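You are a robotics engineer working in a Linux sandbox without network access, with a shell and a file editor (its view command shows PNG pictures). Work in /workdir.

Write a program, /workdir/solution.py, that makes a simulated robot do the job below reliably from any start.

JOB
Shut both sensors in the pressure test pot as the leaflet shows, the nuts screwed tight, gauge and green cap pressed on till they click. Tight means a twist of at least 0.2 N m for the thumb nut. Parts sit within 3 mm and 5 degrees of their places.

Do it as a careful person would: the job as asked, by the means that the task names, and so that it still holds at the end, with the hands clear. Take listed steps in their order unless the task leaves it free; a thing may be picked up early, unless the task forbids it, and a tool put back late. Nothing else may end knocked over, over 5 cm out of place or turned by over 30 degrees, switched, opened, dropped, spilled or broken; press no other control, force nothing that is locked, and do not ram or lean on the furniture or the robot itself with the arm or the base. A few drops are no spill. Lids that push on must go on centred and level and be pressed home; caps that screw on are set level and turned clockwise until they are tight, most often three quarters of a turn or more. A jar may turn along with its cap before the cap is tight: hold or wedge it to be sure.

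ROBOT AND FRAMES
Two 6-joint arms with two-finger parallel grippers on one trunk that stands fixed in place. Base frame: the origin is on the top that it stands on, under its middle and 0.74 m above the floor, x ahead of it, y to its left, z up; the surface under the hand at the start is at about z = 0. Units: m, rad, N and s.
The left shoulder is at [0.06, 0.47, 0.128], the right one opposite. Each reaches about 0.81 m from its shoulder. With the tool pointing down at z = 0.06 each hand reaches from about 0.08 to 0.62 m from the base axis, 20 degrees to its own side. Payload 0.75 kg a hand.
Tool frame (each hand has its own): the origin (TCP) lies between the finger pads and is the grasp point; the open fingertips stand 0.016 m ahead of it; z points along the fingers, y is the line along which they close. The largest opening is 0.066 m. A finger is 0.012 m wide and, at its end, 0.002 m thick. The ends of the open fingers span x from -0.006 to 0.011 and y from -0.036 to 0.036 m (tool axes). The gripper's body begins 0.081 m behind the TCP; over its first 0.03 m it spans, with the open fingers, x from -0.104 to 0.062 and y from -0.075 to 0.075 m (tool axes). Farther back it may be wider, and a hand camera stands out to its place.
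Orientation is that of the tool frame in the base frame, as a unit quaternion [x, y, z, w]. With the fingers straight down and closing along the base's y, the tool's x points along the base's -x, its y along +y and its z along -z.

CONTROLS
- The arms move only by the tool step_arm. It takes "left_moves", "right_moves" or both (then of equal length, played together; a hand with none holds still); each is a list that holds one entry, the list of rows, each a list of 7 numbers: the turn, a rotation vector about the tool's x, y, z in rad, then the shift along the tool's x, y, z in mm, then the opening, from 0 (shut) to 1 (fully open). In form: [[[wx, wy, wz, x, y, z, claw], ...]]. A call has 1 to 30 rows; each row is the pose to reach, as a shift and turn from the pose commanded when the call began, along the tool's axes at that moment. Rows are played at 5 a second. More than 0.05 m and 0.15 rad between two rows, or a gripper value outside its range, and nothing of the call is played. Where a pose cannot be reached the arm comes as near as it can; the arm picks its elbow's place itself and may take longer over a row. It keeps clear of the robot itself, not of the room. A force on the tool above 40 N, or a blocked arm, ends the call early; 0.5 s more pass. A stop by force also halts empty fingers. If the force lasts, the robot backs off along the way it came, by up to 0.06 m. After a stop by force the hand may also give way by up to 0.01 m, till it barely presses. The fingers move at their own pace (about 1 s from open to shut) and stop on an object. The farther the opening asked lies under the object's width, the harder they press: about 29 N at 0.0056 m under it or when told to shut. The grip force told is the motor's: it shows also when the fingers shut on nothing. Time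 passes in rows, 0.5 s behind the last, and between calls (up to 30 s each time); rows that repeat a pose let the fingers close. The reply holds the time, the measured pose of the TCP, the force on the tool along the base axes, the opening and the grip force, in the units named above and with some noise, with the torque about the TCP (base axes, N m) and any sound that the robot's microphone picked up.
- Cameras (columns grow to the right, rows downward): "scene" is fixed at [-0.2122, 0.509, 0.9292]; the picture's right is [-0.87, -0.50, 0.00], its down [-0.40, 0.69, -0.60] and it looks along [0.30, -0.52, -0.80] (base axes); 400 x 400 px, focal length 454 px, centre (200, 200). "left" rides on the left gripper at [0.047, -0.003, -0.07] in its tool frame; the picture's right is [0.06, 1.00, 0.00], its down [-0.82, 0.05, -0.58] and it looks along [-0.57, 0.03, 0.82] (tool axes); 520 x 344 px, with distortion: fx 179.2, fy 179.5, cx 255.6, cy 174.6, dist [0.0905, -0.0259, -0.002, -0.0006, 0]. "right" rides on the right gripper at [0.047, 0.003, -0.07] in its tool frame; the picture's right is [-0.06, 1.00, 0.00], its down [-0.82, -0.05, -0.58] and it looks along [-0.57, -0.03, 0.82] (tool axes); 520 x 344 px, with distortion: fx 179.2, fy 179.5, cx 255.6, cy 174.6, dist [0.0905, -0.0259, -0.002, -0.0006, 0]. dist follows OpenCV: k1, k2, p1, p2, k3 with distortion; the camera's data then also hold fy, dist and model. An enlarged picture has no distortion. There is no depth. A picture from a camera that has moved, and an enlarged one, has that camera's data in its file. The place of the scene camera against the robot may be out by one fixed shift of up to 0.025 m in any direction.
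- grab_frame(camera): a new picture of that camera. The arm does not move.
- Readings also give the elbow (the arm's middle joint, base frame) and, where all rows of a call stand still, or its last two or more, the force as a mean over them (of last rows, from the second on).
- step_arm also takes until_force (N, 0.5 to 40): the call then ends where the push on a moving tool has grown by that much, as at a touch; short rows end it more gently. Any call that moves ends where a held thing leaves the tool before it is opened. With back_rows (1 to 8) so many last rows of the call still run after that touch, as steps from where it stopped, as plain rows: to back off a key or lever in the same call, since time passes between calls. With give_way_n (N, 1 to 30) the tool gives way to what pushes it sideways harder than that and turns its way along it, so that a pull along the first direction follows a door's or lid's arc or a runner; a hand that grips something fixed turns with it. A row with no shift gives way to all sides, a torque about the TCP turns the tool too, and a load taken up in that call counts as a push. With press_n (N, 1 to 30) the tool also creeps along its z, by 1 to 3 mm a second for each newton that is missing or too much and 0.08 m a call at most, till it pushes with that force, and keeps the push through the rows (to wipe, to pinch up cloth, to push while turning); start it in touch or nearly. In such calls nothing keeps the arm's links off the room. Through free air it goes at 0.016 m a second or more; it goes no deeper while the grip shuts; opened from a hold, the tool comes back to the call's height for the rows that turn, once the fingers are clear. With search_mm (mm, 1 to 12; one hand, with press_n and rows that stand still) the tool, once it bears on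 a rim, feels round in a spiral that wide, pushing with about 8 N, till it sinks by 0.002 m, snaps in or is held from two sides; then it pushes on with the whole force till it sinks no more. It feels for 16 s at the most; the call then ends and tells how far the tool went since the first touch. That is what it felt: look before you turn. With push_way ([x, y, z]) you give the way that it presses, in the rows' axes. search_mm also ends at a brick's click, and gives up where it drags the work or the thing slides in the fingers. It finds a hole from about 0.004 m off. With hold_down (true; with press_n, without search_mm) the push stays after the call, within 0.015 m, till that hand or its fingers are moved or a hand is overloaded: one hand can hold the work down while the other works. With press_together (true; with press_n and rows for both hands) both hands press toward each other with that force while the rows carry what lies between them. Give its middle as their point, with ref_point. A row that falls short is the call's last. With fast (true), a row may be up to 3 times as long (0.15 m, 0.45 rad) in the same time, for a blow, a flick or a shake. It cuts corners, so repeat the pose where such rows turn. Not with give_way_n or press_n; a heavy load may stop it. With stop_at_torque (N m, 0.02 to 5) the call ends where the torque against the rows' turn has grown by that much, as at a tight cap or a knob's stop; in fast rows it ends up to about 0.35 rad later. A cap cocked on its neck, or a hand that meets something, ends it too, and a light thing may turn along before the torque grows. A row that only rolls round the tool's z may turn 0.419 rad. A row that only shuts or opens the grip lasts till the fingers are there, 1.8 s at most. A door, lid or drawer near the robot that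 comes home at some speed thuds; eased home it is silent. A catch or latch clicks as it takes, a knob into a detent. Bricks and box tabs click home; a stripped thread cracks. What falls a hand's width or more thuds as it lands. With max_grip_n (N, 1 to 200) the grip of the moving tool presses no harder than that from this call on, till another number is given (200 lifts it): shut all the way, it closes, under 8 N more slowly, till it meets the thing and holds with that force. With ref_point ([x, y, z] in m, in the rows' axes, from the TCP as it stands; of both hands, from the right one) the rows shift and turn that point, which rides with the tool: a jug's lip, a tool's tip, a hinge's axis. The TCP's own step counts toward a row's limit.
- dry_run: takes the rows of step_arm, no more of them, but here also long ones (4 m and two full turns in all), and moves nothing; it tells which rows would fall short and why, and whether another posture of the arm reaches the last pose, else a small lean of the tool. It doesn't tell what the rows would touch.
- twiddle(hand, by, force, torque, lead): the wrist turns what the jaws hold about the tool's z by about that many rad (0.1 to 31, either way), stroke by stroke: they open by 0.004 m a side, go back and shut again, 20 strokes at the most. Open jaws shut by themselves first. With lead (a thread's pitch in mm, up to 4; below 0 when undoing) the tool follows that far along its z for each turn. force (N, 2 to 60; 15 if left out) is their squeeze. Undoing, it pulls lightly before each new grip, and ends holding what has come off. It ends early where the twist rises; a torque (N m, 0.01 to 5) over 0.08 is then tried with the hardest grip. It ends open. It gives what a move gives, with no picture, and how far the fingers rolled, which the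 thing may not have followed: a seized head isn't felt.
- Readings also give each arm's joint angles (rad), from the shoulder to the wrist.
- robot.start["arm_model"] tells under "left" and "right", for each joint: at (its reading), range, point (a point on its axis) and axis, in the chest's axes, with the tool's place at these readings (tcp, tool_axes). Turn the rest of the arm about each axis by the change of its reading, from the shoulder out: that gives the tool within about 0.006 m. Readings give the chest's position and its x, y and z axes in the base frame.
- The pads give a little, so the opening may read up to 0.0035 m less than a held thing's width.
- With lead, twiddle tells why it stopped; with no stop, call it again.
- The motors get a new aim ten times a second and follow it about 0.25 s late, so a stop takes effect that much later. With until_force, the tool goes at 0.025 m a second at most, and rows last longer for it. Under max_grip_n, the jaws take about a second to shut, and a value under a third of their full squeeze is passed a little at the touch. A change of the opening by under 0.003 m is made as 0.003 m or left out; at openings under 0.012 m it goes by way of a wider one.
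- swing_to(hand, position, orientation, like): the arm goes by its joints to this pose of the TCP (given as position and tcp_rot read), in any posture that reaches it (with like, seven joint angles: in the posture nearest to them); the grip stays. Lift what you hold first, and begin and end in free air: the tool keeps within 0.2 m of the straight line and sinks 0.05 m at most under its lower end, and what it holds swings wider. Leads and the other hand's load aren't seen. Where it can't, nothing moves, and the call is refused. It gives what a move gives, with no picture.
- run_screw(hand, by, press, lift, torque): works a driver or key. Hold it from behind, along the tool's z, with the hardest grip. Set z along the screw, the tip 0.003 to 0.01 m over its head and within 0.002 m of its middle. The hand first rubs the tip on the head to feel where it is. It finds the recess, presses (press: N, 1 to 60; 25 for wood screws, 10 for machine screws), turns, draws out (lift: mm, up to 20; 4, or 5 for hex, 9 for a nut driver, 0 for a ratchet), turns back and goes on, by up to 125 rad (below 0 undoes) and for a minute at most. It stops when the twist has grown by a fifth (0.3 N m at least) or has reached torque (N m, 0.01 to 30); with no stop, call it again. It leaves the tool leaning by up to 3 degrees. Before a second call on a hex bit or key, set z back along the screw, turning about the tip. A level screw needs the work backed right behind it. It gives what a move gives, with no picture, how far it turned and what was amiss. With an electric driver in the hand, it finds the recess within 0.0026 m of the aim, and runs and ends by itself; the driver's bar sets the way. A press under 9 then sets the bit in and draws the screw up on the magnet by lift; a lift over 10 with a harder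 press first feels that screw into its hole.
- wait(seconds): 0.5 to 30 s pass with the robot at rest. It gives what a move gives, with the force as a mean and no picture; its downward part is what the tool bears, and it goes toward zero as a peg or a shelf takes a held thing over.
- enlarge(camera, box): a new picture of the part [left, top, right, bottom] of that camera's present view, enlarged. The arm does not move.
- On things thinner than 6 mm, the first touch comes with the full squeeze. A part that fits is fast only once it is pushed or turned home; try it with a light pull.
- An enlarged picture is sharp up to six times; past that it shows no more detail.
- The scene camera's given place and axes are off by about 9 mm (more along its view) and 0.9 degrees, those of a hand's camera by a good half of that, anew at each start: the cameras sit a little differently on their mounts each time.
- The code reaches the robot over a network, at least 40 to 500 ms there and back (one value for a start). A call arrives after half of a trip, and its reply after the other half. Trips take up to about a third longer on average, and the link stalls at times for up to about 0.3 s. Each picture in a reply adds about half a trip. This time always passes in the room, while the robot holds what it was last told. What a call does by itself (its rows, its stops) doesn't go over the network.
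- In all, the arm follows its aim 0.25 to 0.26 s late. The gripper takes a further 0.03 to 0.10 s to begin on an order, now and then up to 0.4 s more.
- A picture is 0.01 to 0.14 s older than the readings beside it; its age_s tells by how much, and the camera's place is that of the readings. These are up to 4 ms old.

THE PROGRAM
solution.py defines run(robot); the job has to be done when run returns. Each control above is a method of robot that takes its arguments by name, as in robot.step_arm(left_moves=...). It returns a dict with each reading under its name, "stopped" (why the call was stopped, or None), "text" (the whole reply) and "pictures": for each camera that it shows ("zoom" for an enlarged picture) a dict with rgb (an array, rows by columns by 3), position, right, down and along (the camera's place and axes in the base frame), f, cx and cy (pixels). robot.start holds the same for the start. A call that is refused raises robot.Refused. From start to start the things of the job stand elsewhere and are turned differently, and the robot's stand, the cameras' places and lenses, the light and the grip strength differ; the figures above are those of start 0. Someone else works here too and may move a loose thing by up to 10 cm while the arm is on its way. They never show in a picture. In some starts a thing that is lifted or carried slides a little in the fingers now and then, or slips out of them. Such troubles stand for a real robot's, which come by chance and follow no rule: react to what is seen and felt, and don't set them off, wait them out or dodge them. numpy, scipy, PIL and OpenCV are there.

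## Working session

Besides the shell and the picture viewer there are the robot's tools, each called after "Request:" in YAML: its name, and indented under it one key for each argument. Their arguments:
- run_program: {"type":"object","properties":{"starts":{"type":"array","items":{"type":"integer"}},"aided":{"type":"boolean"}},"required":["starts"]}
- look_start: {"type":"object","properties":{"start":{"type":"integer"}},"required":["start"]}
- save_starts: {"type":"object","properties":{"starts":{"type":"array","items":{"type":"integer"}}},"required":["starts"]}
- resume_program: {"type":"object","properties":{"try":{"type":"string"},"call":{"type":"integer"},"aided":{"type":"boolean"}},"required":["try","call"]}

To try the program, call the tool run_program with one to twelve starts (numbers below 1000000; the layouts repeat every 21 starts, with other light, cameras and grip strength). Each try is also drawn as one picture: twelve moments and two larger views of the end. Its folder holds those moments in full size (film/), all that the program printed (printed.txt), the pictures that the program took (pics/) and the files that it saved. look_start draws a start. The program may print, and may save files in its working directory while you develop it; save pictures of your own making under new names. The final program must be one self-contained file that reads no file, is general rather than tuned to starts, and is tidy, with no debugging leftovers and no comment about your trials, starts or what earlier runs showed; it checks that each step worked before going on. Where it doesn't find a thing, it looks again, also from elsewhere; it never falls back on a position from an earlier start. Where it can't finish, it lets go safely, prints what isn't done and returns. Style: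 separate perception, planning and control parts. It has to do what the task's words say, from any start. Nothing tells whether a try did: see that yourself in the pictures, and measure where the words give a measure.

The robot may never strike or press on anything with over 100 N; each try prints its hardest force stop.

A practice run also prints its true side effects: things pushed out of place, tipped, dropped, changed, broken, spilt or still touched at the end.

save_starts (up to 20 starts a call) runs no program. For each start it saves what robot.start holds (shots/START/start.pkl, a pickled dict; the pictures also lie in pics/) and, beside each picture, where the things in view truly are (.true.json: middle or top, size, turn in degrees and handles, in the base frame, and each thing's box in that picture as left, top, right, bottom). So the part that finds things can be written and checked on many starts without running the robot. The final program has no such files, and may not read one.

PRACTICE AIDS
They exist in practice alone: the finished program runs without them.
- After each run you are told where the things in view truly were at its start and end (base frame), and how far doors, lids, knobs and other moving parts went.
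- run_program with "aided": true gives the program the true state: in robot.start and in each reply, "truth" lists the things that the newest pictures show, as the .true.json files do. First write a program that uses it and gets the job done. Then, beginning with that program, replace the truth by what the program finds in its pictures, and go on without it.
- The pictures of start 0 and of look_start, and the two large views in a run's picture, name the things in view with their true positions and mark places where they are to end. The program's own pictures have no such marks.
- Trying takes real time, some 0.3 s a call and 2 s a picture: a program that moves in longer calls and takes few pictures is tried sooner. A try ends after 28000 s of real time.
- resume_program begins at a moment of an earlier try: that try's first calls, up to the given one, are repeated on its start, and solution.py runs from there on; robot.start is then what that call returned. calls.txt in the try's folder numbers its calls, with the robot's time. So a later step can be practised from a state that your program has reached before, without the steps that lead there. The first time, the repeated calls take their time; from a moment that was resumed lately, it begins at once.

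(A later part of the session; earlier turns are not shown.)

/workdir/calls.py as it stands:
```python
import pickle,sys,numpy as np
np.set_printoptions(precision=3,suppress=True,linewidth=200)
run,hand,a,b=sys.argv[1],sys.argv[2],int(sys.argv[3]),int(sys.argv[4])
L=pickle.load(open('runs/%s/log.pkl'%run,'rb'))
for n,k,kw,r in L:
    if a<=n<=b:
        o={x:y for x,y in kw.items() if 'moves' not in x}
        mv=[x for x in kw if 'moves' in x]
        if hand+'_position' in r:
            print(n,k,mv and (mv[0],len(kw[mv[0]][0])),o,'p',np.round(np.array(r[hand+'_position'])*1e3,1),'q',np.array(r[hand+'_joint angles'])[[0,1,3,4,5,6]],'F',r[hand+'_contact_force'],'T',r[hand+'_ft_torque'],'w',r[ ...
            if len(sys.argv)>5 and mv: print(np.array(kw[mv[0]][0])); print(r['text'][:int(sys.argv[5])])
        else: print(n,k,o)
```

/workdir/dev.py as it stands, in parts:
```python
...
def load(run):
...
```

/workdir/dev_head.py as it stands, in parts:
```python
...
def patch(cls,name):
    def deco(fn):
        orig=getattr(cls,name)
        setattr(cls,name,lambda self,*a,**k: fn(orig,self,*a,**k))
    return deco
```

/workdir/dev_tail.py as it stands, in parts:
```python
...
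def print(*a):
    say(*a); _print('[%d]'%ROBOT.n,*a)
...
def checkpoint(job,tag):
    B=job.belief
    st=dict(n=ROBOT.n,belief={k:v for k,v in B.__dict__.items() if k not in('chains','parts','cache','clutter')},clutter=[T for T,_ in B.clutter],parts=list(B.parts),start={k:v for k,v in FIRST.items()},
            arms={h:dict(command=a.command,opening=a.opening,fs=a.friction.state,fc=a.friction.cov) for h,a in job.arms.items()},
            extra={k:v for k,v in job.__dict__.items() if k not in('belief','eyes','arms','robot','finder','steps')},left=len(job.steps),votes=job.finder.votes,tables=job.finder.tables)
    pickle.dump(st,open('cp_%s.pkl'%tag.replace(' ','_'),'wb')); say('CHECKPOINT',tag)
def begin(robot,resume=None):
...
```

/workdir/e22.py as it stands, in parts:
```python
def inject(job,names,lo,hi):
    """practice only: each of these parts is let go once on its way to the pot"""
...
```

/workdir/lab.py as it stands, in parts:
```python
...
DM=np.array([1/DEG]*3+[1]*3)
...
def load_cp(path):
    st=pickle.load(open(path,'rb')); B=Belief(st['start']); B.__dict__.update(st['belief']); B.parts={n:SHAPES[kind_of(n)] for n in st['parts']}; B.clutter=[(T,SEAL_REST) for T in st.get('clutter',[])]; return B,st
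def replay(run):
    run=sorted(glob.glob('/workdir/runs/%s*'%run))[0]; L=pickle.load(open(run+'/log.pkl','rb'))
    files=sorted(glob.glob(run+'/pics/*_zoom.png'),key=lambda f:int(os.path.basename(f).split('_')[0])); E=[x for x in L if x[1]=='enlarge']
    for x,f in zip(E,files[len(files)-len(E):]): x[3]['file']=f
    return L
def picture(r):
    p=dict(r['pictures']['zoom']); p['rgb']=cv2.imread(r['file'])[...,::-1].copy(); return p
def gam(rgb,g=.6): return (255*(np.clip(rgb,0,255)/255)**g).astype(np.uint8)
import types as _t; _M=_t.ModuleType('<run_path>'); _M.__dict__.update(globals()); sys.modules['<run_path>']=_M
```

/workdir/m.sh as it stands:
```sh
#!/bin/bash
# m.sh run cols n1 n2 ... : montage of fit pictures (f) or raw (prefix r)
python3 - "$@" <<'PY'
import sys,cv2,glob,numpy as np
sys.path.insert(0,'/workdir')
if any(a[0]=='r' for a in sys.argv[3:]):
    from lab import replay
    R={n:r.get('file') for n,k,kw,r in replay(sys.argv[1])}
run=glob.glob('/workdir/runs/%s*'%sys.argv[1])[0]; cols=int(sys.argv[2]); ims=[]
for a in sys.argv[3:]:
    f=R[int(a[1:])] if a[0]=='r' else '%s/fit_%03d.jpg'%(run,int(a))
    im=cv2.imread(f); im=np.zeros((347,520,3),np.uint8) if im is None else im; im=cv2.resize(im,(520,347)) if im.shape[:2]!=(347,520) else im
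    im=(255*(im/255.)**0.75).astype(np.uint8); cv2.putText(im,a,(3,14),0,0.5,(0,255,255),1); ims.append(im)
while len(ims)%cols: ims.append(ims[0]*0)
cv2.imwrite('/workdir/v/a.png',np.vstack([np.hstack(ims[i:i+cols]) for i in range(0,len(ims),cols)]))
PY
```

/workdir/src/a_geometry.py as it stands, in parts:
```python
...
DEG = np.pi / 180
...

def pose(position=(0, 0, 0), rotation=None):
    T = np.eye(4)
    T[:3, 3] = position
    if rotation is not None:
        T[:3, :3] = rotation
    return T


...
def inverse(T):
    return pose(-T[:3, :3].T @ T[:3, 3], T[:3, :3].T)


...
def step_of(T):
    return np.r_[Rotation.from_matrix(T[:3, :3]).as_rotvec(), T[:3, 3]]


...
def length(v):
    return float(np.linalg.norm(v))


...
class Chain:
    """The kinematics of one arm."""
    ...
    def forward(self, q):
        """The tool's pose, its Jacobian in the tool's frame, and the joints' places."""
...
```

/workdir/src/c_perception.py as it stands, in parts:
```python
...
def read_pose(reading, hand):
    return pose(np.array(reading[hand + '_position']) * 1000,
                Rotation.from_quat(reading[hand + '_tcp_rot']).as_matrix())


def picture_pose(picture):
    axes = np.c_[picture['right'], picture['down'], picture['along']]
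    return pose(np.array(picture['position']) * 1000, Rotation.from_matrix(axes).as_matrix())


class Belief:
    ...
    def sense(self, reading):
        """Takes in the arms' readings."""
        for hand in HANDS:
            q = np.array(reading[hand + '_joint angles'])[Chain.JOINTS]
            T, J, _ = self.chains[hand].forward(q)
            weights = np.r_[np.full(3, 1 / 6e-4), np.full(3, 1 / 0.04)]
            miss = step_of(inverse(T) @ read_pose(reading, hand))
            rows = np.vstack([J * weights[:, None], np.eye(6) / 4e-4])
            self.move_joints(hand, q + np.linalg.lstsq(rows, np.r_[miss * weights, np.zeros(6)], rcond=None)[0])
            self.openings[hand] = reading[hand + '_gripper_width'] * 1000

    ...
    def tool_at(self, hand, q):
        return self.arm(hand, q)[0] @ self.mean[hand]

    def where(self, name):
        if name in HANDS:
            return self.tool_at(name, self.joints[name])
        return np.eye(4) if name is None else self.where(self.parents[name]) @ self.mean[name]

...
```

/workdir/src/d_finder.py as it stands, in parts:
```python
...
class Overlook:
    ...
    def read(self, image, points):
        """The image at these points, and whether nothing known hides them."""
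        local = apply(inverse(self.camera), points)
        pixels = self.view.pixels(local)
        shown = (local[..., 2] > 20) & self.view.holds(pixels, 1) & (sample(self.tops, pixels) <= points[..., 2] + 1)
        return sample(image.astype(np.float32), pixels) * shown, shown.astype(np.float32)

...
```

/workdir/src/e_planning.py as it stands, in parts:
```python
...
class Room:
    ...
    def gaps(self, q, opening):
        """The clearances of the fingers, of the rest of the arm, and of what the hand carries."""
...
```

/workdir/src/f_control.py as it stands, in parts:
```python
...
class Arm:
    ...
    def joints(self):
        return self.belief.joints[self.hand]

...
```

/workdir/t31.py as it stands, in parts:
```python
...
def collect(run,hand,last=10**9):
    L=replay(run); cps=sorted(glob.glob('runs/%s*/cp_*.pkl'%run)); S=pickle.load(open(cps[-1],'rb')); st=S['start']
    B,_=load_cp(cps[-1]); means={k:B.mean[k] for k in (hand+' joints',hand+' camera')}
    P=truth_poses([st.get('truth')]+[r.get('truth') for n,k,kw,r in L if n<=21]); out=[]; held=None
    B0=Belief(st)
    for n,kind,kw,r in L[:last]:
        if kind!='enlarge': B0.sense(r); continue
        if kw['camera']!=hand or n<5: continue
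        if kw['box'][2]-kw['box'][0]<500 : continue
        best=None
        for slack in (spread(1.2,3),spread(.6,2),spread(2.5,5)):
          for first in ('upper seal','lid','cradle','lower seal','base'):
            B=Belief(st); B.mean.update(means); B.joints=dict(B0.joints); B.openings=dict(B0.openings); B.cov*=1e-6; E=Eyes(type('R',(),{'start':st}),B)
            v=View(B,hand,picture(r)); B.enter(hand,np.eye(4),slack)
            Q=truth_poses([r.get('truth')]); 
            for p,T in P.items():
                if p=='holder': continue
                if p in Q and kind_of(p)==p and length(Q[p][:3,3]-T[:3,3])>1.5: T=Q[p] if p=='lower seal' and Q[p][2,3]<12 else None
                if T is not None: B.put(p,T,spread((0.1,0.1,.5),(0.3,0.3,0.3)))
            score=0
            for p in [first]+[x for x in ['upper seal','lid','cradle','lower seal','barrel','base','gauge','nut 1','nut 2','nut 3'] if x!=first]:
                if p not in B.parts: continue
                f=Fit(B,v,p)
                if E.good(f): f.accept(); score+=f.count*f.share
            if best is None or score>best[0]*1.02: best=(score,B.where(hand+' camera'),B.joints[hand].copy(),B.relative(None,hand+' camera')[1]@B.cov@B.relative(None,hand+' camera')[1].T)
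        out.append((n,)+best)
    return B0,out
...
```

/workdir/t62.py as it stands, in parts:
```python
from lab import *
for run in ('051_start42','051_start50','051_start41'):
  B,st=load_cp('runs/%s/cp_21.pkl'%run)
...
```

View /workdir/v/a.png

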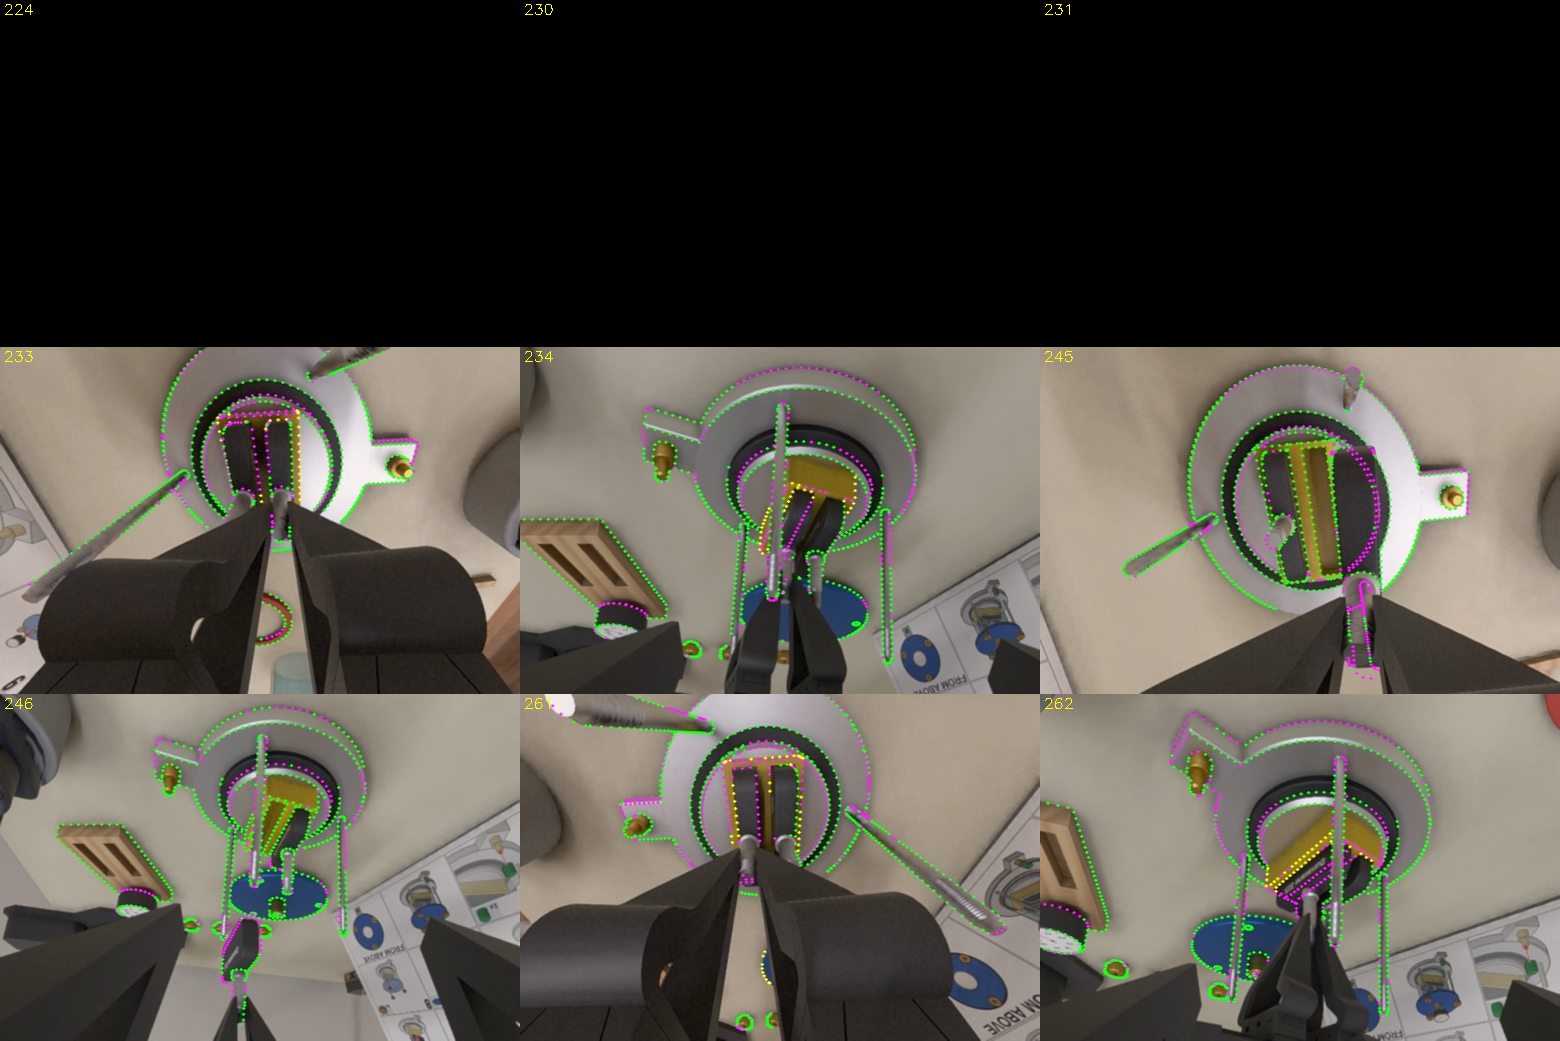

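```bash
cd /workdir && python3 - <<'EOF'
from lab import *
for tag in ('03','02','01'):
    B,st=load_cp('runs/054_start0/cp_%s.pkl'%tag)
    for h in HANDS: print(tag,h,'slack',step_of(B.mean[h])*DM,'q',B.joints[h],'\n   err',B.mean[h+' joints']/DEG,'\n   sd ',np.sqrt(np.diag(B.cov)[B.slots[h+' joints']])/DEG,'cam',step_of(inverse(B.mounts[h])@B.mean[h+' camera'])*DM)
EOF
python3 calls.py 054_start0 right 889 901 | cut -c1-220; ./m.sh 054_start0 2 895 896 900 901
```

```text
03 left slack [ 0.02 -0.02 -0.01  0.25 -0.08 -0.12] q [1.3  0.34 1.27 0.05 1.52 2.48] 
   err [ 0.83  1.29 -0.74 -2.39 -0.14  1.45 -0.   -0.3   0.41 -0.59 -0.59  0.  ] 
   sd  [0.02 0.07 0.09 0.03 0.04 0.08 0.   0.05 0.09 0.16 0.17 0.  ] cam [ 0.21  0.03  0.17 -6.07 -1.8   1.94]
03 right slack [-0.07  0.03  0.01 -0.17 -0.03  0.28] q [ 1.2  -0.63  2.33  0.08  0.74 -0.05] 
   err [ 0.93  0.81 -0.11 -2.59 -0.38 -0.02  0.   -0.18  0.04 -0.45 -0.31  0.  ] 
   sd  [0.02 0.07 0.07 0.02 0.03 0.07 0.   0.05 0.08 0.13 0.14 0.  ] cam [ 0.08  0.04 -0.49  3.47  1.06 -4.91]
02 left slack [-0.02 -0.01 -0.02 -0.15 -0.09  0.19] q [ 1.23 -0.46  2.21  0.08  0.71 -0.09] 
   err [ 0.83  1.3  -0.75 -2.39 -0.13  1.45 -0.   -0.31  0.41 -0.59 -0.61  0.  ] 
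   sd  [0.02 0.07 0.09 0.03 0.04 0.08 0.   0.05 0.09 0.16 0.17 0.  ] cam [ 0.21  0.03  0.17 -6.07 -1.8   1.94]
02 right slack [-0.02 -0.01 -0.    0.05 -0.08 -0.04] q [ 1.26  0.15  1.54  0.05  1.44 -2.17] 
   err [ 0.93  0.82 -0.12 -2.59 -0.37 -0.02  0.   -0.19  0.04 -0.44 -0.31  0.  ] 
   sd  [0.02 0.07 0.07 0.02 0.03 0.07 0.   0.05 0.08 0.13 0.14 0.  ] cam [ 0.08  0.04 -0.49  3.45  1.06 -4.92]
01 left slack [-0.03  0.04  0.03 -0.2  -0.22  0.06] q [ 1.23 -0.46  2.2   0.08  0.71 -0.08] 
   err [ 0.83  1.34 -0.78 -2.4  -0.13  1.45 -0.   -0.33  0.42 -0.6  -0.6   0.  ] 
   sd  [0.02 0.07 0.09 0.03 0.04 0.08 0.   0.05 0.09 0.16 0.17 0.  ] cam [ 0.2   0.04  0.17 -6.1  -1.81  1.94]
01 right slack [-0.   -0.25  0.08  0.46 -0.53  0.84] q [ 1.6   0.06  1.91 -1.12  1.   -1.37] 
   err [ 0.92  0.76 -0.08 -2.58 -0.36 -0.03  0.   -0.17  0.01 -0.18 -0.16 -0.  ] 
   sd  [0.02 0.06 0.06 0.02 0.03 0.07 0.   0.04 0.07 0.1  0.13 0.  ] cam [ 0.06  0.05 -0.48  3.43  0.93 -4.74]
889 enlarge {'camera': 'right', 'box': [157, 94, 339, 215]}
890 step_arm ('right_moves', 21) {} p [205.  -39.2 195.8] q [ 1.588  0.073  1.908 -1.14   0.997 -1.391] F [1.0, -3.2, -1.3] T [-0.04, -0.09, -0.01] w 0.0486 
891 enlarge {'camera': 'right', 'box': [82, 96, 411, 314]}
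892 enlarge {'camera': 'left', 'box': [99, 26, 385, 215]}
893 step_arm ('right_moves', 7) {} p [203.7 -38.4 196.1] q [ 1.593  0.077  1.908 -1.15   1.002 -1.384] F [-0.2, 0.8, -1.6] T [-0.03, -0.03, -0.03] w 0.0486 
894 step_arm ('right_moves', 6) {} p [203.9 -39.9 180. ] q [ 1.593  0.096  1.941 -1.185  0.984 -1.321] F [0.7, -2.9, -2.4] T [0.1, 0.08, 0.24] w 0.0486 
895 enlarge {'camera': 'right', 'box': [76, 96, 411, 318]}
896 enlarge {'camera': 'left', 'box': [107, 26, 378, 205]}
897 step_arm ('right_moves', 7) {} p [203.8 -40.4 175.8] q [ 1.595  0.101  1.955 -1.199  0.976 -1.302] F [1.3, -1.8, -1.7] T [0.08, 0.11, 0.17] w 0.0486 
898 step_arm ('right_moves', 9) {} p [204.  -39.7 170.9] q [ 1.595  0.112  1.958 -1.211  0.972 -1.279] F [-1.2, 2.5, -2.0] T [-0.09, -0.05, -0.18] w 0.0486 
899 step_arm ('right_moves', 6) {} p [204.2 -39.3 170.7] q [ 1.597  0.112  1.965 -1.229  0.972 -1.255] F [-3.4, 2.1, 5.8] T [-0.22, -0.03, -0.22] w 0.0486 
900 enlarge {'camera': 'right', 'box': [72, 96, 415, 323]}
901 enlarge {'camera': 'left', 'box': [111, 26, 373, 198]}
```

View /workdir/v/a.png

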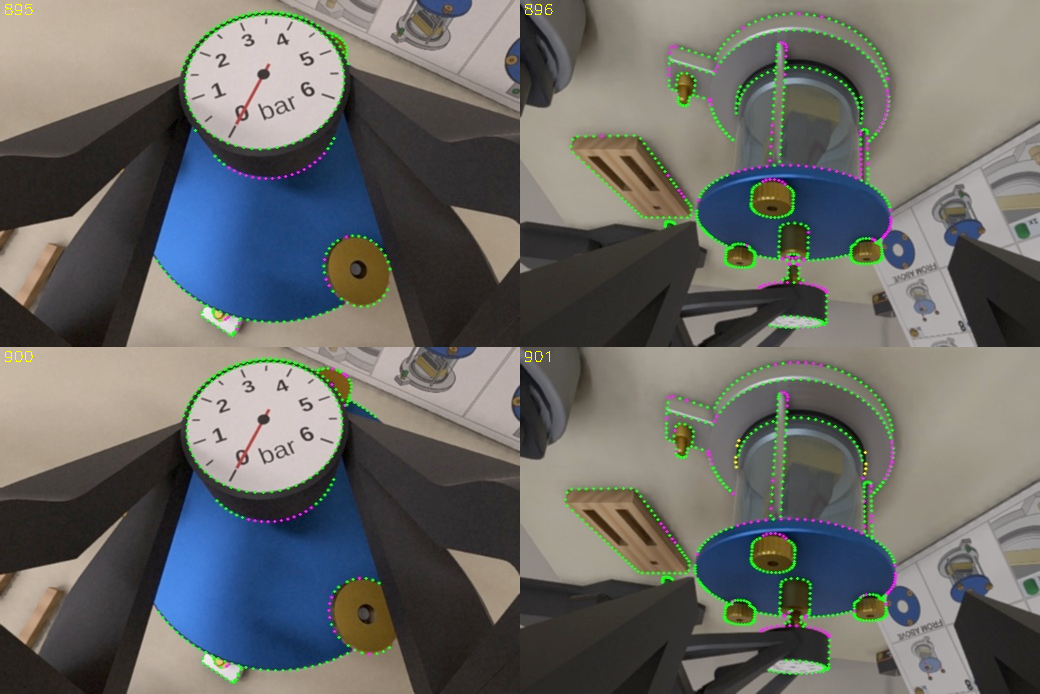

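```bash
cd /workdir && python3 - <<'EOF'
from lab import *
def creep(run,a=0,b=9999,show=False):
    L=replay(run); B,st=load_cp(sorted(glob.glob('runs/%s*/cp_*.pkl'%run))[0]); last=None; out=[]
    for n,k,kw,r in L:
        if k!='enlarge': last=r; continue
        h=kw['camera']
        if h=='scene' or last is None or not a<=n<=b: continue
        T=picture_pose(r['pictures']['zoom'])@inverse(B.mounts[h]); R=read_pose(last,h); d=T[:3,3]-R[:3,3]
        out.append((length(d),n,h,d,np.array(last[h+'_joint angles'])))
        if show: print(n,h,d,step_of(inverse(R)@T)[:3]/DEG,list(r.keys())[:6])
    return out
creep('054_start0',889,917,True)
for run in ('054_start0','054_start3','054_start5','051_start41'):
    o=creep(run); d=np.array([x[0] for x in o]); print(run,np.percentile(d,[50,80,90,97,100]))
    for x in sorted(o,key=lambda x:-x[0])[:6]: print('   ',x[1],x[2],x[3],x[4])
EOF
```

```text
889 right [ 1.31 -0.76 -0.19] [ 0.04  0.2  -0.18] ['stopped', 'text', '2.91 times; it has an f, cx and cy of its own', 'truth', 'pictures', 'file']
891 right [ 1.25 -0.91  0.17] [-0.02  0.08 -0.05] ['stopped', 'text', '1.64 times; it has an f, cx and cy of its own', 'truth', 'pictures', 'file']
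892 left [-0.81 -0.04  0.29] [0.02 0.   0.06] ['stopped', 'text', '1.90 times; it has an f, cx and cy of its own', 'truth', 'pictures', 'file']
895 right [ 1.27 -0.63  0.34] [-0.07  0.11 -0.15] ['stopped', 'text', '1.61 times; it has an f, cx and cy of its own', 'truth', 'pictures', 'file']
896 left [-0.8  -0.04  0.31] [ 0.02 -0.01  0.06] ['stopped', 'text', '2.00 times; it has an f, cx and cy of its own', 'truth', 'pictures', 'file']
900 right [ 1.02 -0.62  0.46] [ 0.01  0.05 -0.18] ['stopped', 'text', '1.58 times; it has an f, cx and cy of its own', 'truth', 'pictures', 'file']
901 left [-0.9  -0.05  0.24] [ 0.01 -0.03  0.06] ['stopped', 'text', '2.06 times; it has an f, cx and cy of its own', 'truth', 'pictures', 'file']
904 right [ 1.02 -0.75  0.14] [-0.02  0.02 -0.03] ['stopped', 'text', '2.95 times; it has an f, cx and cy of its own', 'truth', 'pictures', 'file']
907 right [ 1.06 -0.83  0.73] [-0.01  0.07 -0.07] ['stopped', 'text', '1.64 times; it has an f, cx and cy of its own', 'truth', 'pictures', 'file']
908 left [-0.95 -0.06  0.21] [-0.01 -0.09  0.05] ['stopped', 'text', '1.89 times; it has an f, cx and cy of its own', 'truth', 'pictures', 'file']
911 right [ 1.23 -0.81  0.54] [-0.03  0.1  -0.08] ['stopped', 'text', '1.61 times; it has an f, cx and cy of its own', 'truth', 'pictures', 'file']
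912 left [-0.89  0.03  0.22] [-0.14 -0.02 -0.04] ['stopped', 'text', '1.99 times; it has an f, cx and cy of its own', 'truth', 'pictures', 'file']
916 right [ 1.07 -1.12  0.47] [ 0.    0.04 -0.03] ['stopped', 'text', '1.58 times; it has an f, cx and cy of its own', 'truth', 'pictures', 'file']
917 left [-0.83  0.32  0.11] [-0.13 -0.02 -0.01] ['stopped', 'text', '2.11 times; it has an f, cx and cy of its own', 'truth', 'pictures', 'file']
054_start0 [0.86 1.12 1.27 1.53 1.83]
    621 right [ 0.41 -1.67  0.62] [ 0.31  0.05  0.    2.32 -1.02  0.9  -1.03]
    973 left [-1.53 -0.62 -0.07] [ 1.54  0.72  0.    1.02 -0.3   1.21 -0.46]
    418 right [ 1.4  -0.81 -0.09] [ 1.11  0.48  0.    1.02  0.05  1.63 -2.7 ]
    916 right [ 1.07 -1.12  0.47] [ 1.6   0.13  0.    1.97 -1.24  0.97 -1.24]
    923 right [ 1.32 -0.79  0.44] [ 1.6   0.06  0.    1.9  -1.12  1.   -1.37]
    607 right [ 0.74 -1.35 -0.33] [ 1.84 -0.32  0.    2.05 -0.07  1.6  -0.51]
054_start3 [0.86 1.23 1.45 1.83 2.26]
    188 left [-1.63  1.09 -1.13] [0.89 0.57 0.   1.61 1.15 0.51 1.58]
    319 left [-1.94 -0.95  0.03] [ 1.23  0.35  0.    1.44  0.05  1.33 -2.11]
    307 left [-1.84 -1.06  0.33] [ 0.36 -0.65  0.    2.52  0.05  1.25 -2.56]
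    328 left [-1.9  -0.94  0.3 ] [ 1.23  0.34  0.    1.38  0.05  1.4  -2.09]
    185 left [-1.59  0.94 -1.05] [0.9  0.54 0.   1.54 0.93 0.58 1.82]
    312 left [-1.59 -1.36 -0.15] [ 0.36 -0.66  0.    2.51  0.05  1.27 -2.54]
054_start5 [0.66 0.96 1.08 1.17 1.45]
    753 left [-1.35  0.35 -0.43] [ 1.16 -0.5   0.    2.24  0.06  0.7  -0.02]
    760 left [-1.22  0.35 -0.38] [ 1.16 -0.5   0.    2.24  0.06  0.7  -0.02]
    596 left [-1.16  0.42 -0.42] [ 0.93  0.41  0.    1.23  0.34  1.05 -0.63]
    67 left [-0.91  0.81 -0.4 ] [ 1.76 -1.16  0.    2.61  0.07  1.29 -0.06]
    84 left [-0.85  0.49 -0.82] [ 1.18  0.52  0.    1.    0.07  1.56 -0.6 ]
    902 left [-1.11  0.61 -0.05] [ 1.16 -0.5   0.    2.24  0.05  0.7  -0.02]
051_start41 [0.73 1.3  1.38 1.54 2.05]
    125 left [-0.89  1.82  0.3 ] [ 1.18  0.61  0.    1.17  0.18  1.28 -1.85]
    72 left [-1.41  0.83 -0.01] [ 2.02 -0.47  0.    2.19 -0.08  1.61 -0.5 ]
    206 left [-1.45  0.61 -0.18] [ 1.2  -0.58  0.    2.31  0.04  0.71 -0.05]
    201 left [-1.45  0.62 -0.09] [ 1.2  -0.58  0.    2.31  0.04  0.71 -0.05]
    8 left [-1.43  0.65 -0.01] [ 0.61 -0.43  0.    2.03  0.21  1.45 -1.28]
    357 left [-1.28  0.87  0.1 ] [ 1.2  -0.57  0.    2.31  0.03  0.71 -0.04]
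```

```bash
cd /workdir && cat > t67.py <<'EOF'
from lab import *
for run in ('054_start0','054_start3','054_start5','051_start41','051_start44'):
    L=replay(run); B,st=load_cp(sorted(glob.glob('runs/%s*/cp_*.pkl'%run))[0]); last=None; D={h:[] for h in HANDS}
    for n,k,kw,r in L:
        if k!='enlarge': last=r; continue
        h=kw['camera']
        if h=='scene' or last is None: continue
        P=picture_pose(r['pictures']['zoom']); T=P@inverse(B.mounts[h]); R=read_pose(last,h); q=np.array(last[h+'_joint angles'])[Chain.JOINTS]
        D[h].append((T,R,B.chains[h].forward(q)[0],q))
    for h in HANDS:
      for what,i,j in (('pic-read',0,1),('pic-fk',0,2),('read-fk',1,2)):
        d=np.array([x[i][:3,3]-x[j][:3,3] for x in D[h]]); A=np.vstack([np.c_[x[1][:3,:3],np.eye(3)] for x in D[h]])
        c=np.linalg.lstsq(A,d.ravel(),rcond=None)[0]; res=d.ravel()-A@c
        rot=np.array([step_of(inverse(x[j])@x[i])[:3] for x in D[h]])/DEG
        print(run,h,what,len(d),'rms %.2f'%d.std(),'tool',c[:3],'base',c[3:],'res %.2f'%res.std(),'rot',rot.mean(0),rot.std(0))
      S=st['start']; print('   start',read_pose(S,h)[:3,3],B.chains[h].forward(np.array(S[h+'_joint angles'])[Chain.JOINTS])[0][:3,3],S['pictures'][h]['position'],B.mounts[h][:3,3])
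EOF
python3 t67.py; grep -n "class Chain" -A75 src/a_geometry.py
```

```text
054_start0 left pic-read 116 rms 0.48 tool [-0.75 -0.   -0.98] base [-0.8  -0.12 -0.95] res 0.16 rot [-0.02  0.02  0.02] [0.05 0.06 0.04]
054_start0 left pic-fk 116 rms 0.51 tool [-0.72  0.05 -1.06] base [-0.8  -0.09 -1.08] res 0.28 rot [-0.04  0.03 -0.02] [0.04 0.06 0.05]
054_start0 left read-fk 116 rms 0.27 tool [ 0.04  0.06 -0.08] base [-0.    0.03 -0.12] res 0.26 rot [-0.02  0.01 -0.03] [0.06 0.07 0.06]
   start [397.  469.4 267.8] [396.82 469.6  268.19] [0.35 0.47 0.34] [ 48.06  -2.82 -68.99]
054_start0 right pic-read 178 rms 0.50 tool [0.46 0.54 0.47] base [ 0.34 -0.48  0.24] res 0.17 rot [ 0.02  0.05 -0.09] [0.06 0.06 0.05]
054_start0 right pic-fk 178 rms 0.55 tool [0.48 0.56 0.44] base [ 0.41 -0.47  0.23] res 0.26 rot [ 0.02  0.06 -0.1 ] [0.06 0.06 0.06]
054_start0 right read-fk 178 rms 0.27 tool [ 0.01  0.02 -0.03] base [ 0.07  0.01 -0.02] res 0.26 rot [-0.01  0.   -0.01] [0.06 0.06 0.06]
   start [ 310.6 -351.2  273.1] [ 310.54 -351.04  272.72] [ 0.26 -0.35  0.34] [ 46.87   2.35 -70.44]
054_start3 left pic-read 117 rms 0.59 tool [-0.95  0.58 -1.08] base [-0.82 -0.47 -1.04] res 0.16 rot [ 0.06 -0.01 -0.06] [0.06 0.05 0.04]
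054_start3 left pic-fk 117 rms 0.68 tool [-1.    0.66 -1.31] base [-0.86 -0.48 -1.17] res 0.28 rot [ 0.05 -0.01 -0.05] [0.05 0.06 0.05]
054_start3 left read-fk 117 rms 0.28 tool [-0.06  0.08 -0.23] base [-0.04 -0.01 -0.14] res 0.27 rot [-0.01 -0.    0.  ] [0.06 0.07 0.06]
   start [395.7 469.6 203.6] [395.48 469.72 203.27] [0.35 0.47 0.27] [ 48.25  -3.4  -68.92]
054_start3 right pic-read 176 rms 0.54 tool [0.71 0.43 0.19] base [ 0.37 -0.35  0.2 ] res 0.17 rot [-0.01 -0.1  -0.05] [0.06 0.06 0.05]
054_start3 right pic-fk 176 rms 0.56 tool [0.67 0.42 0.29] base [ 0.36 -0.38  0.26] res 0.26 rot [-0.01 -0.08 -0.07] [0.05 0.06 0.05]
054_start3 right read-fk 176 rms 0.27 tool [-0.05 -0.01  0.1 ] base [-0.01 -0.02  0.06] res 0.26 rot [ 0.    0.01 -0.01] [0.07 0.07 0.07]
   start [ 280.7 -309.7  329. ] [ 280.56 -309.51  329.21] [ 0.23 -0.31  0.4 ] [ 46.45   2.41 -70.33]
054_start5 left pic-read 117 rms 0.52 tool [-0.27 -0.38 -0.46] base [-0.42  0.55 -0.82] res 0.16 rot [-0.   -0.   -0.01] [0.05 0.05 0.04]
054_start5 left pic-fk 117 rms 0.46 tool [-0.32 -0.3  -0.41] base [-0.41  0.39 -0.71] res 0.25 rot [-0.01 -0.01 -0.02] [0.03 0.06 0.05]
054_start5 left read-fk 117 rms 0.28 tool [-0.05  0.08  0.04] base [ 0.01 -0.15  0.11] res 0.25 rot [-0.01 -0.   -0.01] [0.06 0.06 0.06]
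   start [289.9  -2.8 214. ] [289.93  -2.39 213.53] [ 0.24 -0.01  0.28] [ 47.52  -2.44 -69.59]
054_start5 right pic-read 157 rms 0.30 tool [-0.26  0.25  0.14] base [-0.15 -0.41  0.24] res 0.16 rot [ 0.04  0.02 -0.02] [0.06 0.05 0.05]
054_start5 right pic-fk 157 rms 0.39 tool [-0.21  0.28  0.12] base [ 0.01 -0.48  0.28] res 0.27 rot [ 0.04  0.01 -0.03] [0.05 0.06 0.05]
054_start5 right read-fk 157 rms 0.29 tool [ 0.05  0.03 -0.02] base [ 0.16 -0.08  0.04] res 0.27 rot [-0.01 -0.   -0.  ] [0.06 0.07 0.07]
   start [ 398.1 -445.9  238.6] [ 398.08 -445.99  238.7 ] [ 0.35 -0.44  0.31] [ 47.56   2.57 -70.14]
051_start41 left pic-read 111 rms 0.69 tool [-0.39 -0.7  -0.88] base [-0.42  0.58 -0.78] res 0.16 rot [-0.01  0.03 -0.03] [0.06 0.05 0.05]
051_start41 left pic-fk 111 rms 0.79 tool [-0.4  -0.63 -0.62] base [-0.67  0.7  -0.51] res 0.28 rot [-0.    0.02 -0.02] [0.05 0.06 0.06]
051_start41 left read-fk 111 rms 0.30 tool [-0.01  0.07  0.26] base [-0.25  0.12  0.27] res 0.27 rot [ 0.01 -0.02  0.  ] [0.07 0.07 0.06]
   start [395.5 469.5 204.7] [395.58 469.58 204.34] [0.35 0.47 0.27] [ 47.66  -2.14 -69.11]
051_start41 right pic-read 123 rms 0.35 tool [-0.5   0.24  0.29] base [-0.2  -0.35  0.24] res 0.18 rot [0.04 0.02 0.01] [0.06 0.06 0.04]
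051_start41 right pic-fk 123 rms 0.46 tool [-0.54  0.3   0.3 ] base [-0.38 -0.32  0.34] res 0.27 rot [0.04 0.   0.01] [0.05 0.07 0.06]
051_start41 right read-fk 123 rms 0.29 tool [-0.04  0.05  0.02] base [-0.18  0.04  0.11] res 0.26 rot [-0.   -0.02  0.01] [0.06 0.06 0.06]
   start [ 277.5 -314.   345.8] [ 277.37 -314.58  346.05] [ 0.23 -0.31  0.42] [ 47.77   2.51 -70.25]
051_start44 left pic-read 106 rms 0.59 tool [-0.14  0.92 -0.52] base [-0.08 -0.71 -0.88] res 0.17 rot [ 0.05 -0.05 -0.06] [0.06 0.06 0.05]
051_start44 left pic-fk 106 rms 0.62 tool [-0.23  0.95 -0.41] base [-0.12 -0.6  -0.73] res 0.25 rot [ 0.06 -0.06 -0.06] [0.06 0.06 0.04]
051_start44 left read-fk 106 rms 0.28 tool [-0.1   0.03  0.11] base [-0.05  0.11  0.15] res 0.27 rot [ 0.   -0.01  0.  ] [0.06 0.07 0.06]
   start [396.4 469.7 251.1] [396.13 469.6  251.32] [0.35 0.47 0.32] [ 47.32  -3.75 -69.59]
051_start44 right pic-read 99 rms 0.45 tool [ 0.45 -0.34  0.15] base [0.38 0.19 0.07] res 0.18 rot [ 0.02 -0.08  0.  ] [0.07 0.06 0.06]
051_start44 right pic-fk 99 rms 0.45 tool [ 0.44 -0.28  0.33] base [0.43 0.28 0.41] res 0.28 rot [ 0.03 -0.08 -0.02] [0.06 0.06 0.06]
051_start44 right read-fk 99 rms 0.26 tool [-0.    0.05  0.19] base [0.05 0.09 0.34] res 0.25 rot [ 0.01 -0.   -0.02] [0.06 0.06 0.07]
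   start [ 300.4 -418.9  256.7] [ 300.33 -419.04  256.87] [ 0.25 -0.42  0.33] [ 46.71   3.12 -70.36]
244:class Chain:
245-    """The kinematics of one arm."""
246-
247-    JOINTS = [0, 1, 3, 4, 5, 6]
248-
249-    def __init__(self, model, chest):
250-        self.home = np.array(model['at'])[self.JOINTS]
251-        self.limits = np.array(model['range'])[self.JOINTS]
252-        self.pivots = apply(chest, np.array(model['point'])[self.JOINTS] * 1000)
253-        self.axes = unit(np.array(model['axis'])[self.JOINTS]) @ chest[:3, :3].T
254-        axes = Rotation.from_matrix(np.array(model['tool_axes']).T).as_matrix()
255-        self.tool = chest @ pose(np.array(model['tcp']) * 1000, axes)
256-        self.shoulder, self.elbow, self.wrist = self.pivots[[1, 2, 4]]
257-        self.handed = np.sign(self.axes[5] @ self.tool[:3, 2])
258-
259-    def rolled(self, q, roll):
260-        """The posture with the wrist turned this far about the tool's z from its middle."""
261-        return np.r_[q[:5], self.handed * roll]
262-
263-    def forward(self, q):
264-        """The tool's pose, its Jacobian in the tool's frame, and the joints' places."""
265-        R, p = np.eye(3), np.zeros(3)
266-        axes, pivots = np.zeros((6, 3)), np.zeros((6, 3))
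267-        for i in range(6):
268-            axes[i], pivots[i] = R @ self.axes[i], R @ self.pivots[i] + p
269-            R = R @ cv2.Rodrigues(self.axes[i] * (q[i] - self.home[i]))[0]
270-            p = pivots[i] - R @ self.pivots[i]
271-        T = pose(p, R) @ self.tool
272-        R = T[:3, :3]
273-        return T, np.vstack([(axes @ R).T, (np.cross(axes, T[:3, 3] - pivots) @ R).T]), pivots
274-
275-    def refine(self, T, q):
276-        """The joint angles near q that put the tool at T, or None."""
277-        q = np.array(q, float)
278-        for _ in range(12):
279-            reached, J, _ = self.forward(q)
280-            miss = step_of(inverse(reached) @ T)
281-            if length(miss[:3]) < 1e-5 and length(miss[3:]) < 3e-3:
282-                return q
283-            change = np.linalg.lstsq(J, miss, rcond=None)[0]
284-            q += change * min(1.0, 0.6 / np.abs(change).max())
285-        return None
286-
287-    def solve(self, T):
288-        """The joint angles, elbow up, that put the tool at T, or None."""
289-        upper, fore = length(self.elbow - self.shoulder), length(self.wrist - self.elbow)
290-
291-        def posture(wrist):
292-            out = wrist - self.shoulder
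293-            span = length(out)
294-            lift = np.arccos(np.clip((upper ** 2 + span ** 2 - fore ** 2) / (2 * upper * span), -1, 1))
295-            bend = np.arccos(np.clip((upper ** 2 + fore ** 2 - span ** 2) / (2 * upper * fore), -1, 1))
296-            return np.array([bearing(out), -np.arcsin(out[2] / span) - lift, -bend])
297-
298-        wrist = apply(T @ inverse(self.tool), self.wrist)
299-        if length(wrist - self.shoulder) > upper + fore - 2:
300-            return None
301-        change = posture(wrist) - posture(self.wrist)
302-        q = self.home.copy()
303-        q[:3] += wrap(change[0]) * np.sign(self.axes[0, 2]), change[1], change[2]
304-        for joint in (4, 5):
305-            reached, J, _ = self.forward(q)
306-            axis, which = reached[:3, :3] @ J[:3, joint], 2 if joint == 4 else 0
307-            now, wanted = (v - axis * (v @ axis) for v in (reached[:3, which], T[:3, which]))
308-            q[joint] += np.arctan2(np.cross(now, wanted) @ axis, now @ wanted)
309-        q = self.refine(T, q)
310-        return None if q is None else wrap(q)
311-
312-    def margin(self, q):
313-        """How far the nearest joint is from its limit."""
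314-        return float(np.minimum(q - self.limits[:, 0], self.limits[:, 1] - q).min())
```

```bash
cd /workdir && cat > t67.py <<'EOF'
from lab import *
allr=[]
for run in ('054_start0','054_start3','054_start5','054_start8','051_start41','051_start44','051_start45','048_start34'):
    L=replay(run); B,st=load_cp(sorted(glob.glob('runs/%s*/cp_*.pkl'%run))[0]); last=None; D={h:[] for h in HANDS}
    for n,k,kw,r in L:
        if k!='enlarge': last=r; ln=n; lk=kw; continue
        h=kw['camera']
        if h=='scene' or last is None: continue
        P=picture_pose(r['pictures']['zoom']); T=P@inverse(B.mounts[h]); R=read_pose(last,h); q=np.array(last[h+'_joint angles'])[Chain.JOINTS]
        D[h].append((T,R,n,n-ln,h+'_moves' in lk))
    for h in HANDS:
        d=np.array([x[0][:3,3]-x[1][:3,3] for x in D[h]]); A=np.vstack([np.c_[x[1][:3,:3],np.eye(3)] for x in D[h]])
        c=np.linalg.lstsq(A,d.ravel(),rcond=None)[0]; res=(d.ravel()-A@c).reshape(-1,3)
        rot=np.array([step_of(inverse(x[1])@x[0])[:3] for x in D[h]])/DEG; rot-=rot.mean(0)
        allr+=[(length(r),length(o),x[3],x[4],run,x[2],r) for r,o,x in zip(res,rot,D[h])]
a=np.array([x[:4] for x in allr],float)
for name,m in (('moved',a[:,3]==1),('other',a[:,3]==0)): print(name,m.sum(),np.percentile(a[m,0],[50,90,99,100]),np.percentile(a[m,1],[50,90,99,100]))
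for x in sorted(allr,key=lambda x:-x[0])[:8]: print(x)
EOF
python3 t67.py
```

```text
moved 1304 [0.26 0.43 0.71 1.06] [0.09 0.14 0.21 0.38]
other 809 [0.24 0.37 0.5  0.62] [0.08 0.12 0.15 0.26]
(1.06205409158571, 0.06854882470681857, 1, True, '054_start0', 282, array([ 0.02, -0.24, -1.04]))
(1.015222051770956, 0.3463351071952853, 1, True, '051_start41', 748, array([ 0.15,  0.93, -0.38]))
(0.9040742963144112, 0.30216693577810594, 1, True, '048_start34', 643, array([ 0.49, -0.74, -0.16]))
(0.899328943252135, 0.1623219330742719, 1, True, '051_start44', 350, array([-0.1 , -0.25, -0.86]))
(0.8812571320667493, 0.2351666416504736, 1, True, '048_start34', 220, array([-0.16, -0.23, -0.83]))
(0.8629821043255584, 0.15578131848992866, 1, True, '054_start5', 113, array([-0.56, -0.53, -0.39]))
(0.8251557100856739, 0.37917047353812694, 1, True, '048_start34', 187, array([ 0.17, -0.8 ,  0.14]))
(0.7970635027542263, 0.1770215915070949, 1, True, '048_start34', 295, array([-0.22,  0.76,  0.07]))
```

```bash
cd /workdir && cp solution.py old/sol_054.py && cat > rr.py <<'EOF'
# replays a logged run through a dev build from a checkpoint; returns the module and job at the given call
import lab, pickle, sys, os, types, cv2, glob
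class End(BaseException): pass
class Fake:
    class Refused(Exception): pass
    def __init__(s,run,n0,n1,start): s.L=[x for x in lab.replay(run) if n0<x[0]<=n1]; s.start=start
    def __getattr__(s,k):
        def call(**kw):
            if not s.L: raise End()
            n,kind,_,r=s.L.pop(0); assert kind==k,(n,kind,k)
            r=dict(r)
            if kind=='enlarge': r['pictures']={'zoom':lab.picture(r)}
            return r
        return call
def rerun(sol,run,tag,n1,setup=None):
    M=types.ModuleType('sol'); exec(compile(open(sol).read(),sol,'exec'),M.__dict__); sys.modules['<run_path>']=M; sys.modules['sol']=M
    cp=glob.glob('/workdir/runs/%s/cp_%s.pkl'%(run,tag))[0]; st=pickle.load(open(cp,'rb'))
    os.makedirs('/tmp/rr',exist_ok=True); os.chdir('/tmp/rr')
    job=M.begin(Fake(run,st['n'],n1,st['start']),cp)
    if setup: setup(M,job)
    try: job.do()
    except End: pass
    except M.Trouble as t: print('ended',t)
    os.chdir('/workdir'); return M,job
EOF
cat > t68.py <<'EOF'
from rr import *
run,n1=sys.argv[1],int(sys.argv[2])
def setup(M,job):
    M.inject(job,['cap'],0.05,0.6)
    @M.patch(M.Room,'route')
    def _(orig,self,goal,opening):
        try: return orig(self,goal,opening)
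        except M.Trouble:
            M.checkpoint(job,'noway_%s_%d'%(run,M.ROBOT.n)); B=self.belief; q=B.joints[self.hand]
            print('NOWAY',M.ROBOT.n,self.hand,'q',q,'goal',goal,'gaps',self.gaps(q,opening),self.gaps(goal,opening),opening,B.where(self.hand)[:3,3],B.tool_at(self.hand,goal)[:3,3])
            pickle.dump((self.hand,goal,opening),open('noway_%s_%d.pkl'%(run,M.ROBOT.n),'wb')); raise
M,job=rerun('/workdir/old/sol_054.py',run,'01',n1,setup)
EOF
(python3 t68.py 054_start3 1031 > o1.txt 2>&1 &) ; python3 t68.py 054_start5 978 > o2.txt 2>&1; sleep 5; cat o1.txt o2.txt
```

```text
[1003] Trouble: INJECTED cap at [  61. -237.   38.]
NOWAY 1030 right q [ 1.9   0.03  2.23 -0.25  1.31 -0.62] goal [ 1.61  0.17  2.38  0.98 -0.58 -0.57] gaps [34.45 40.   30.35] [15.36 18.45 13.88] 11.799999999999999 [  41.09 -230.04   61.87] [110.6  -31.93  64.58]
[1030] Trouble: the right hand has no clear way
[873] Trouble: INJECTED cap at [ 130. -181.   80.]
[921] Trouble: the cap did not click
[943] Trouble: the right hand cannot reach
[960] Trouble: the cap has to be gripped anew
NOWAY 975 right q [ 1.59  0.67  1.18 -0.69  1.12 -1.26] goal [ 1.36  0.37  1.15  0.02  1.39 -0.  ] gaps [34.57 19.91 40.  ] [40. 40. 40.] 21.8 [162.04  97.65  84.28] [162.85  25.3  203.53]
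[975] Trouble: the right hand has no clear way
```

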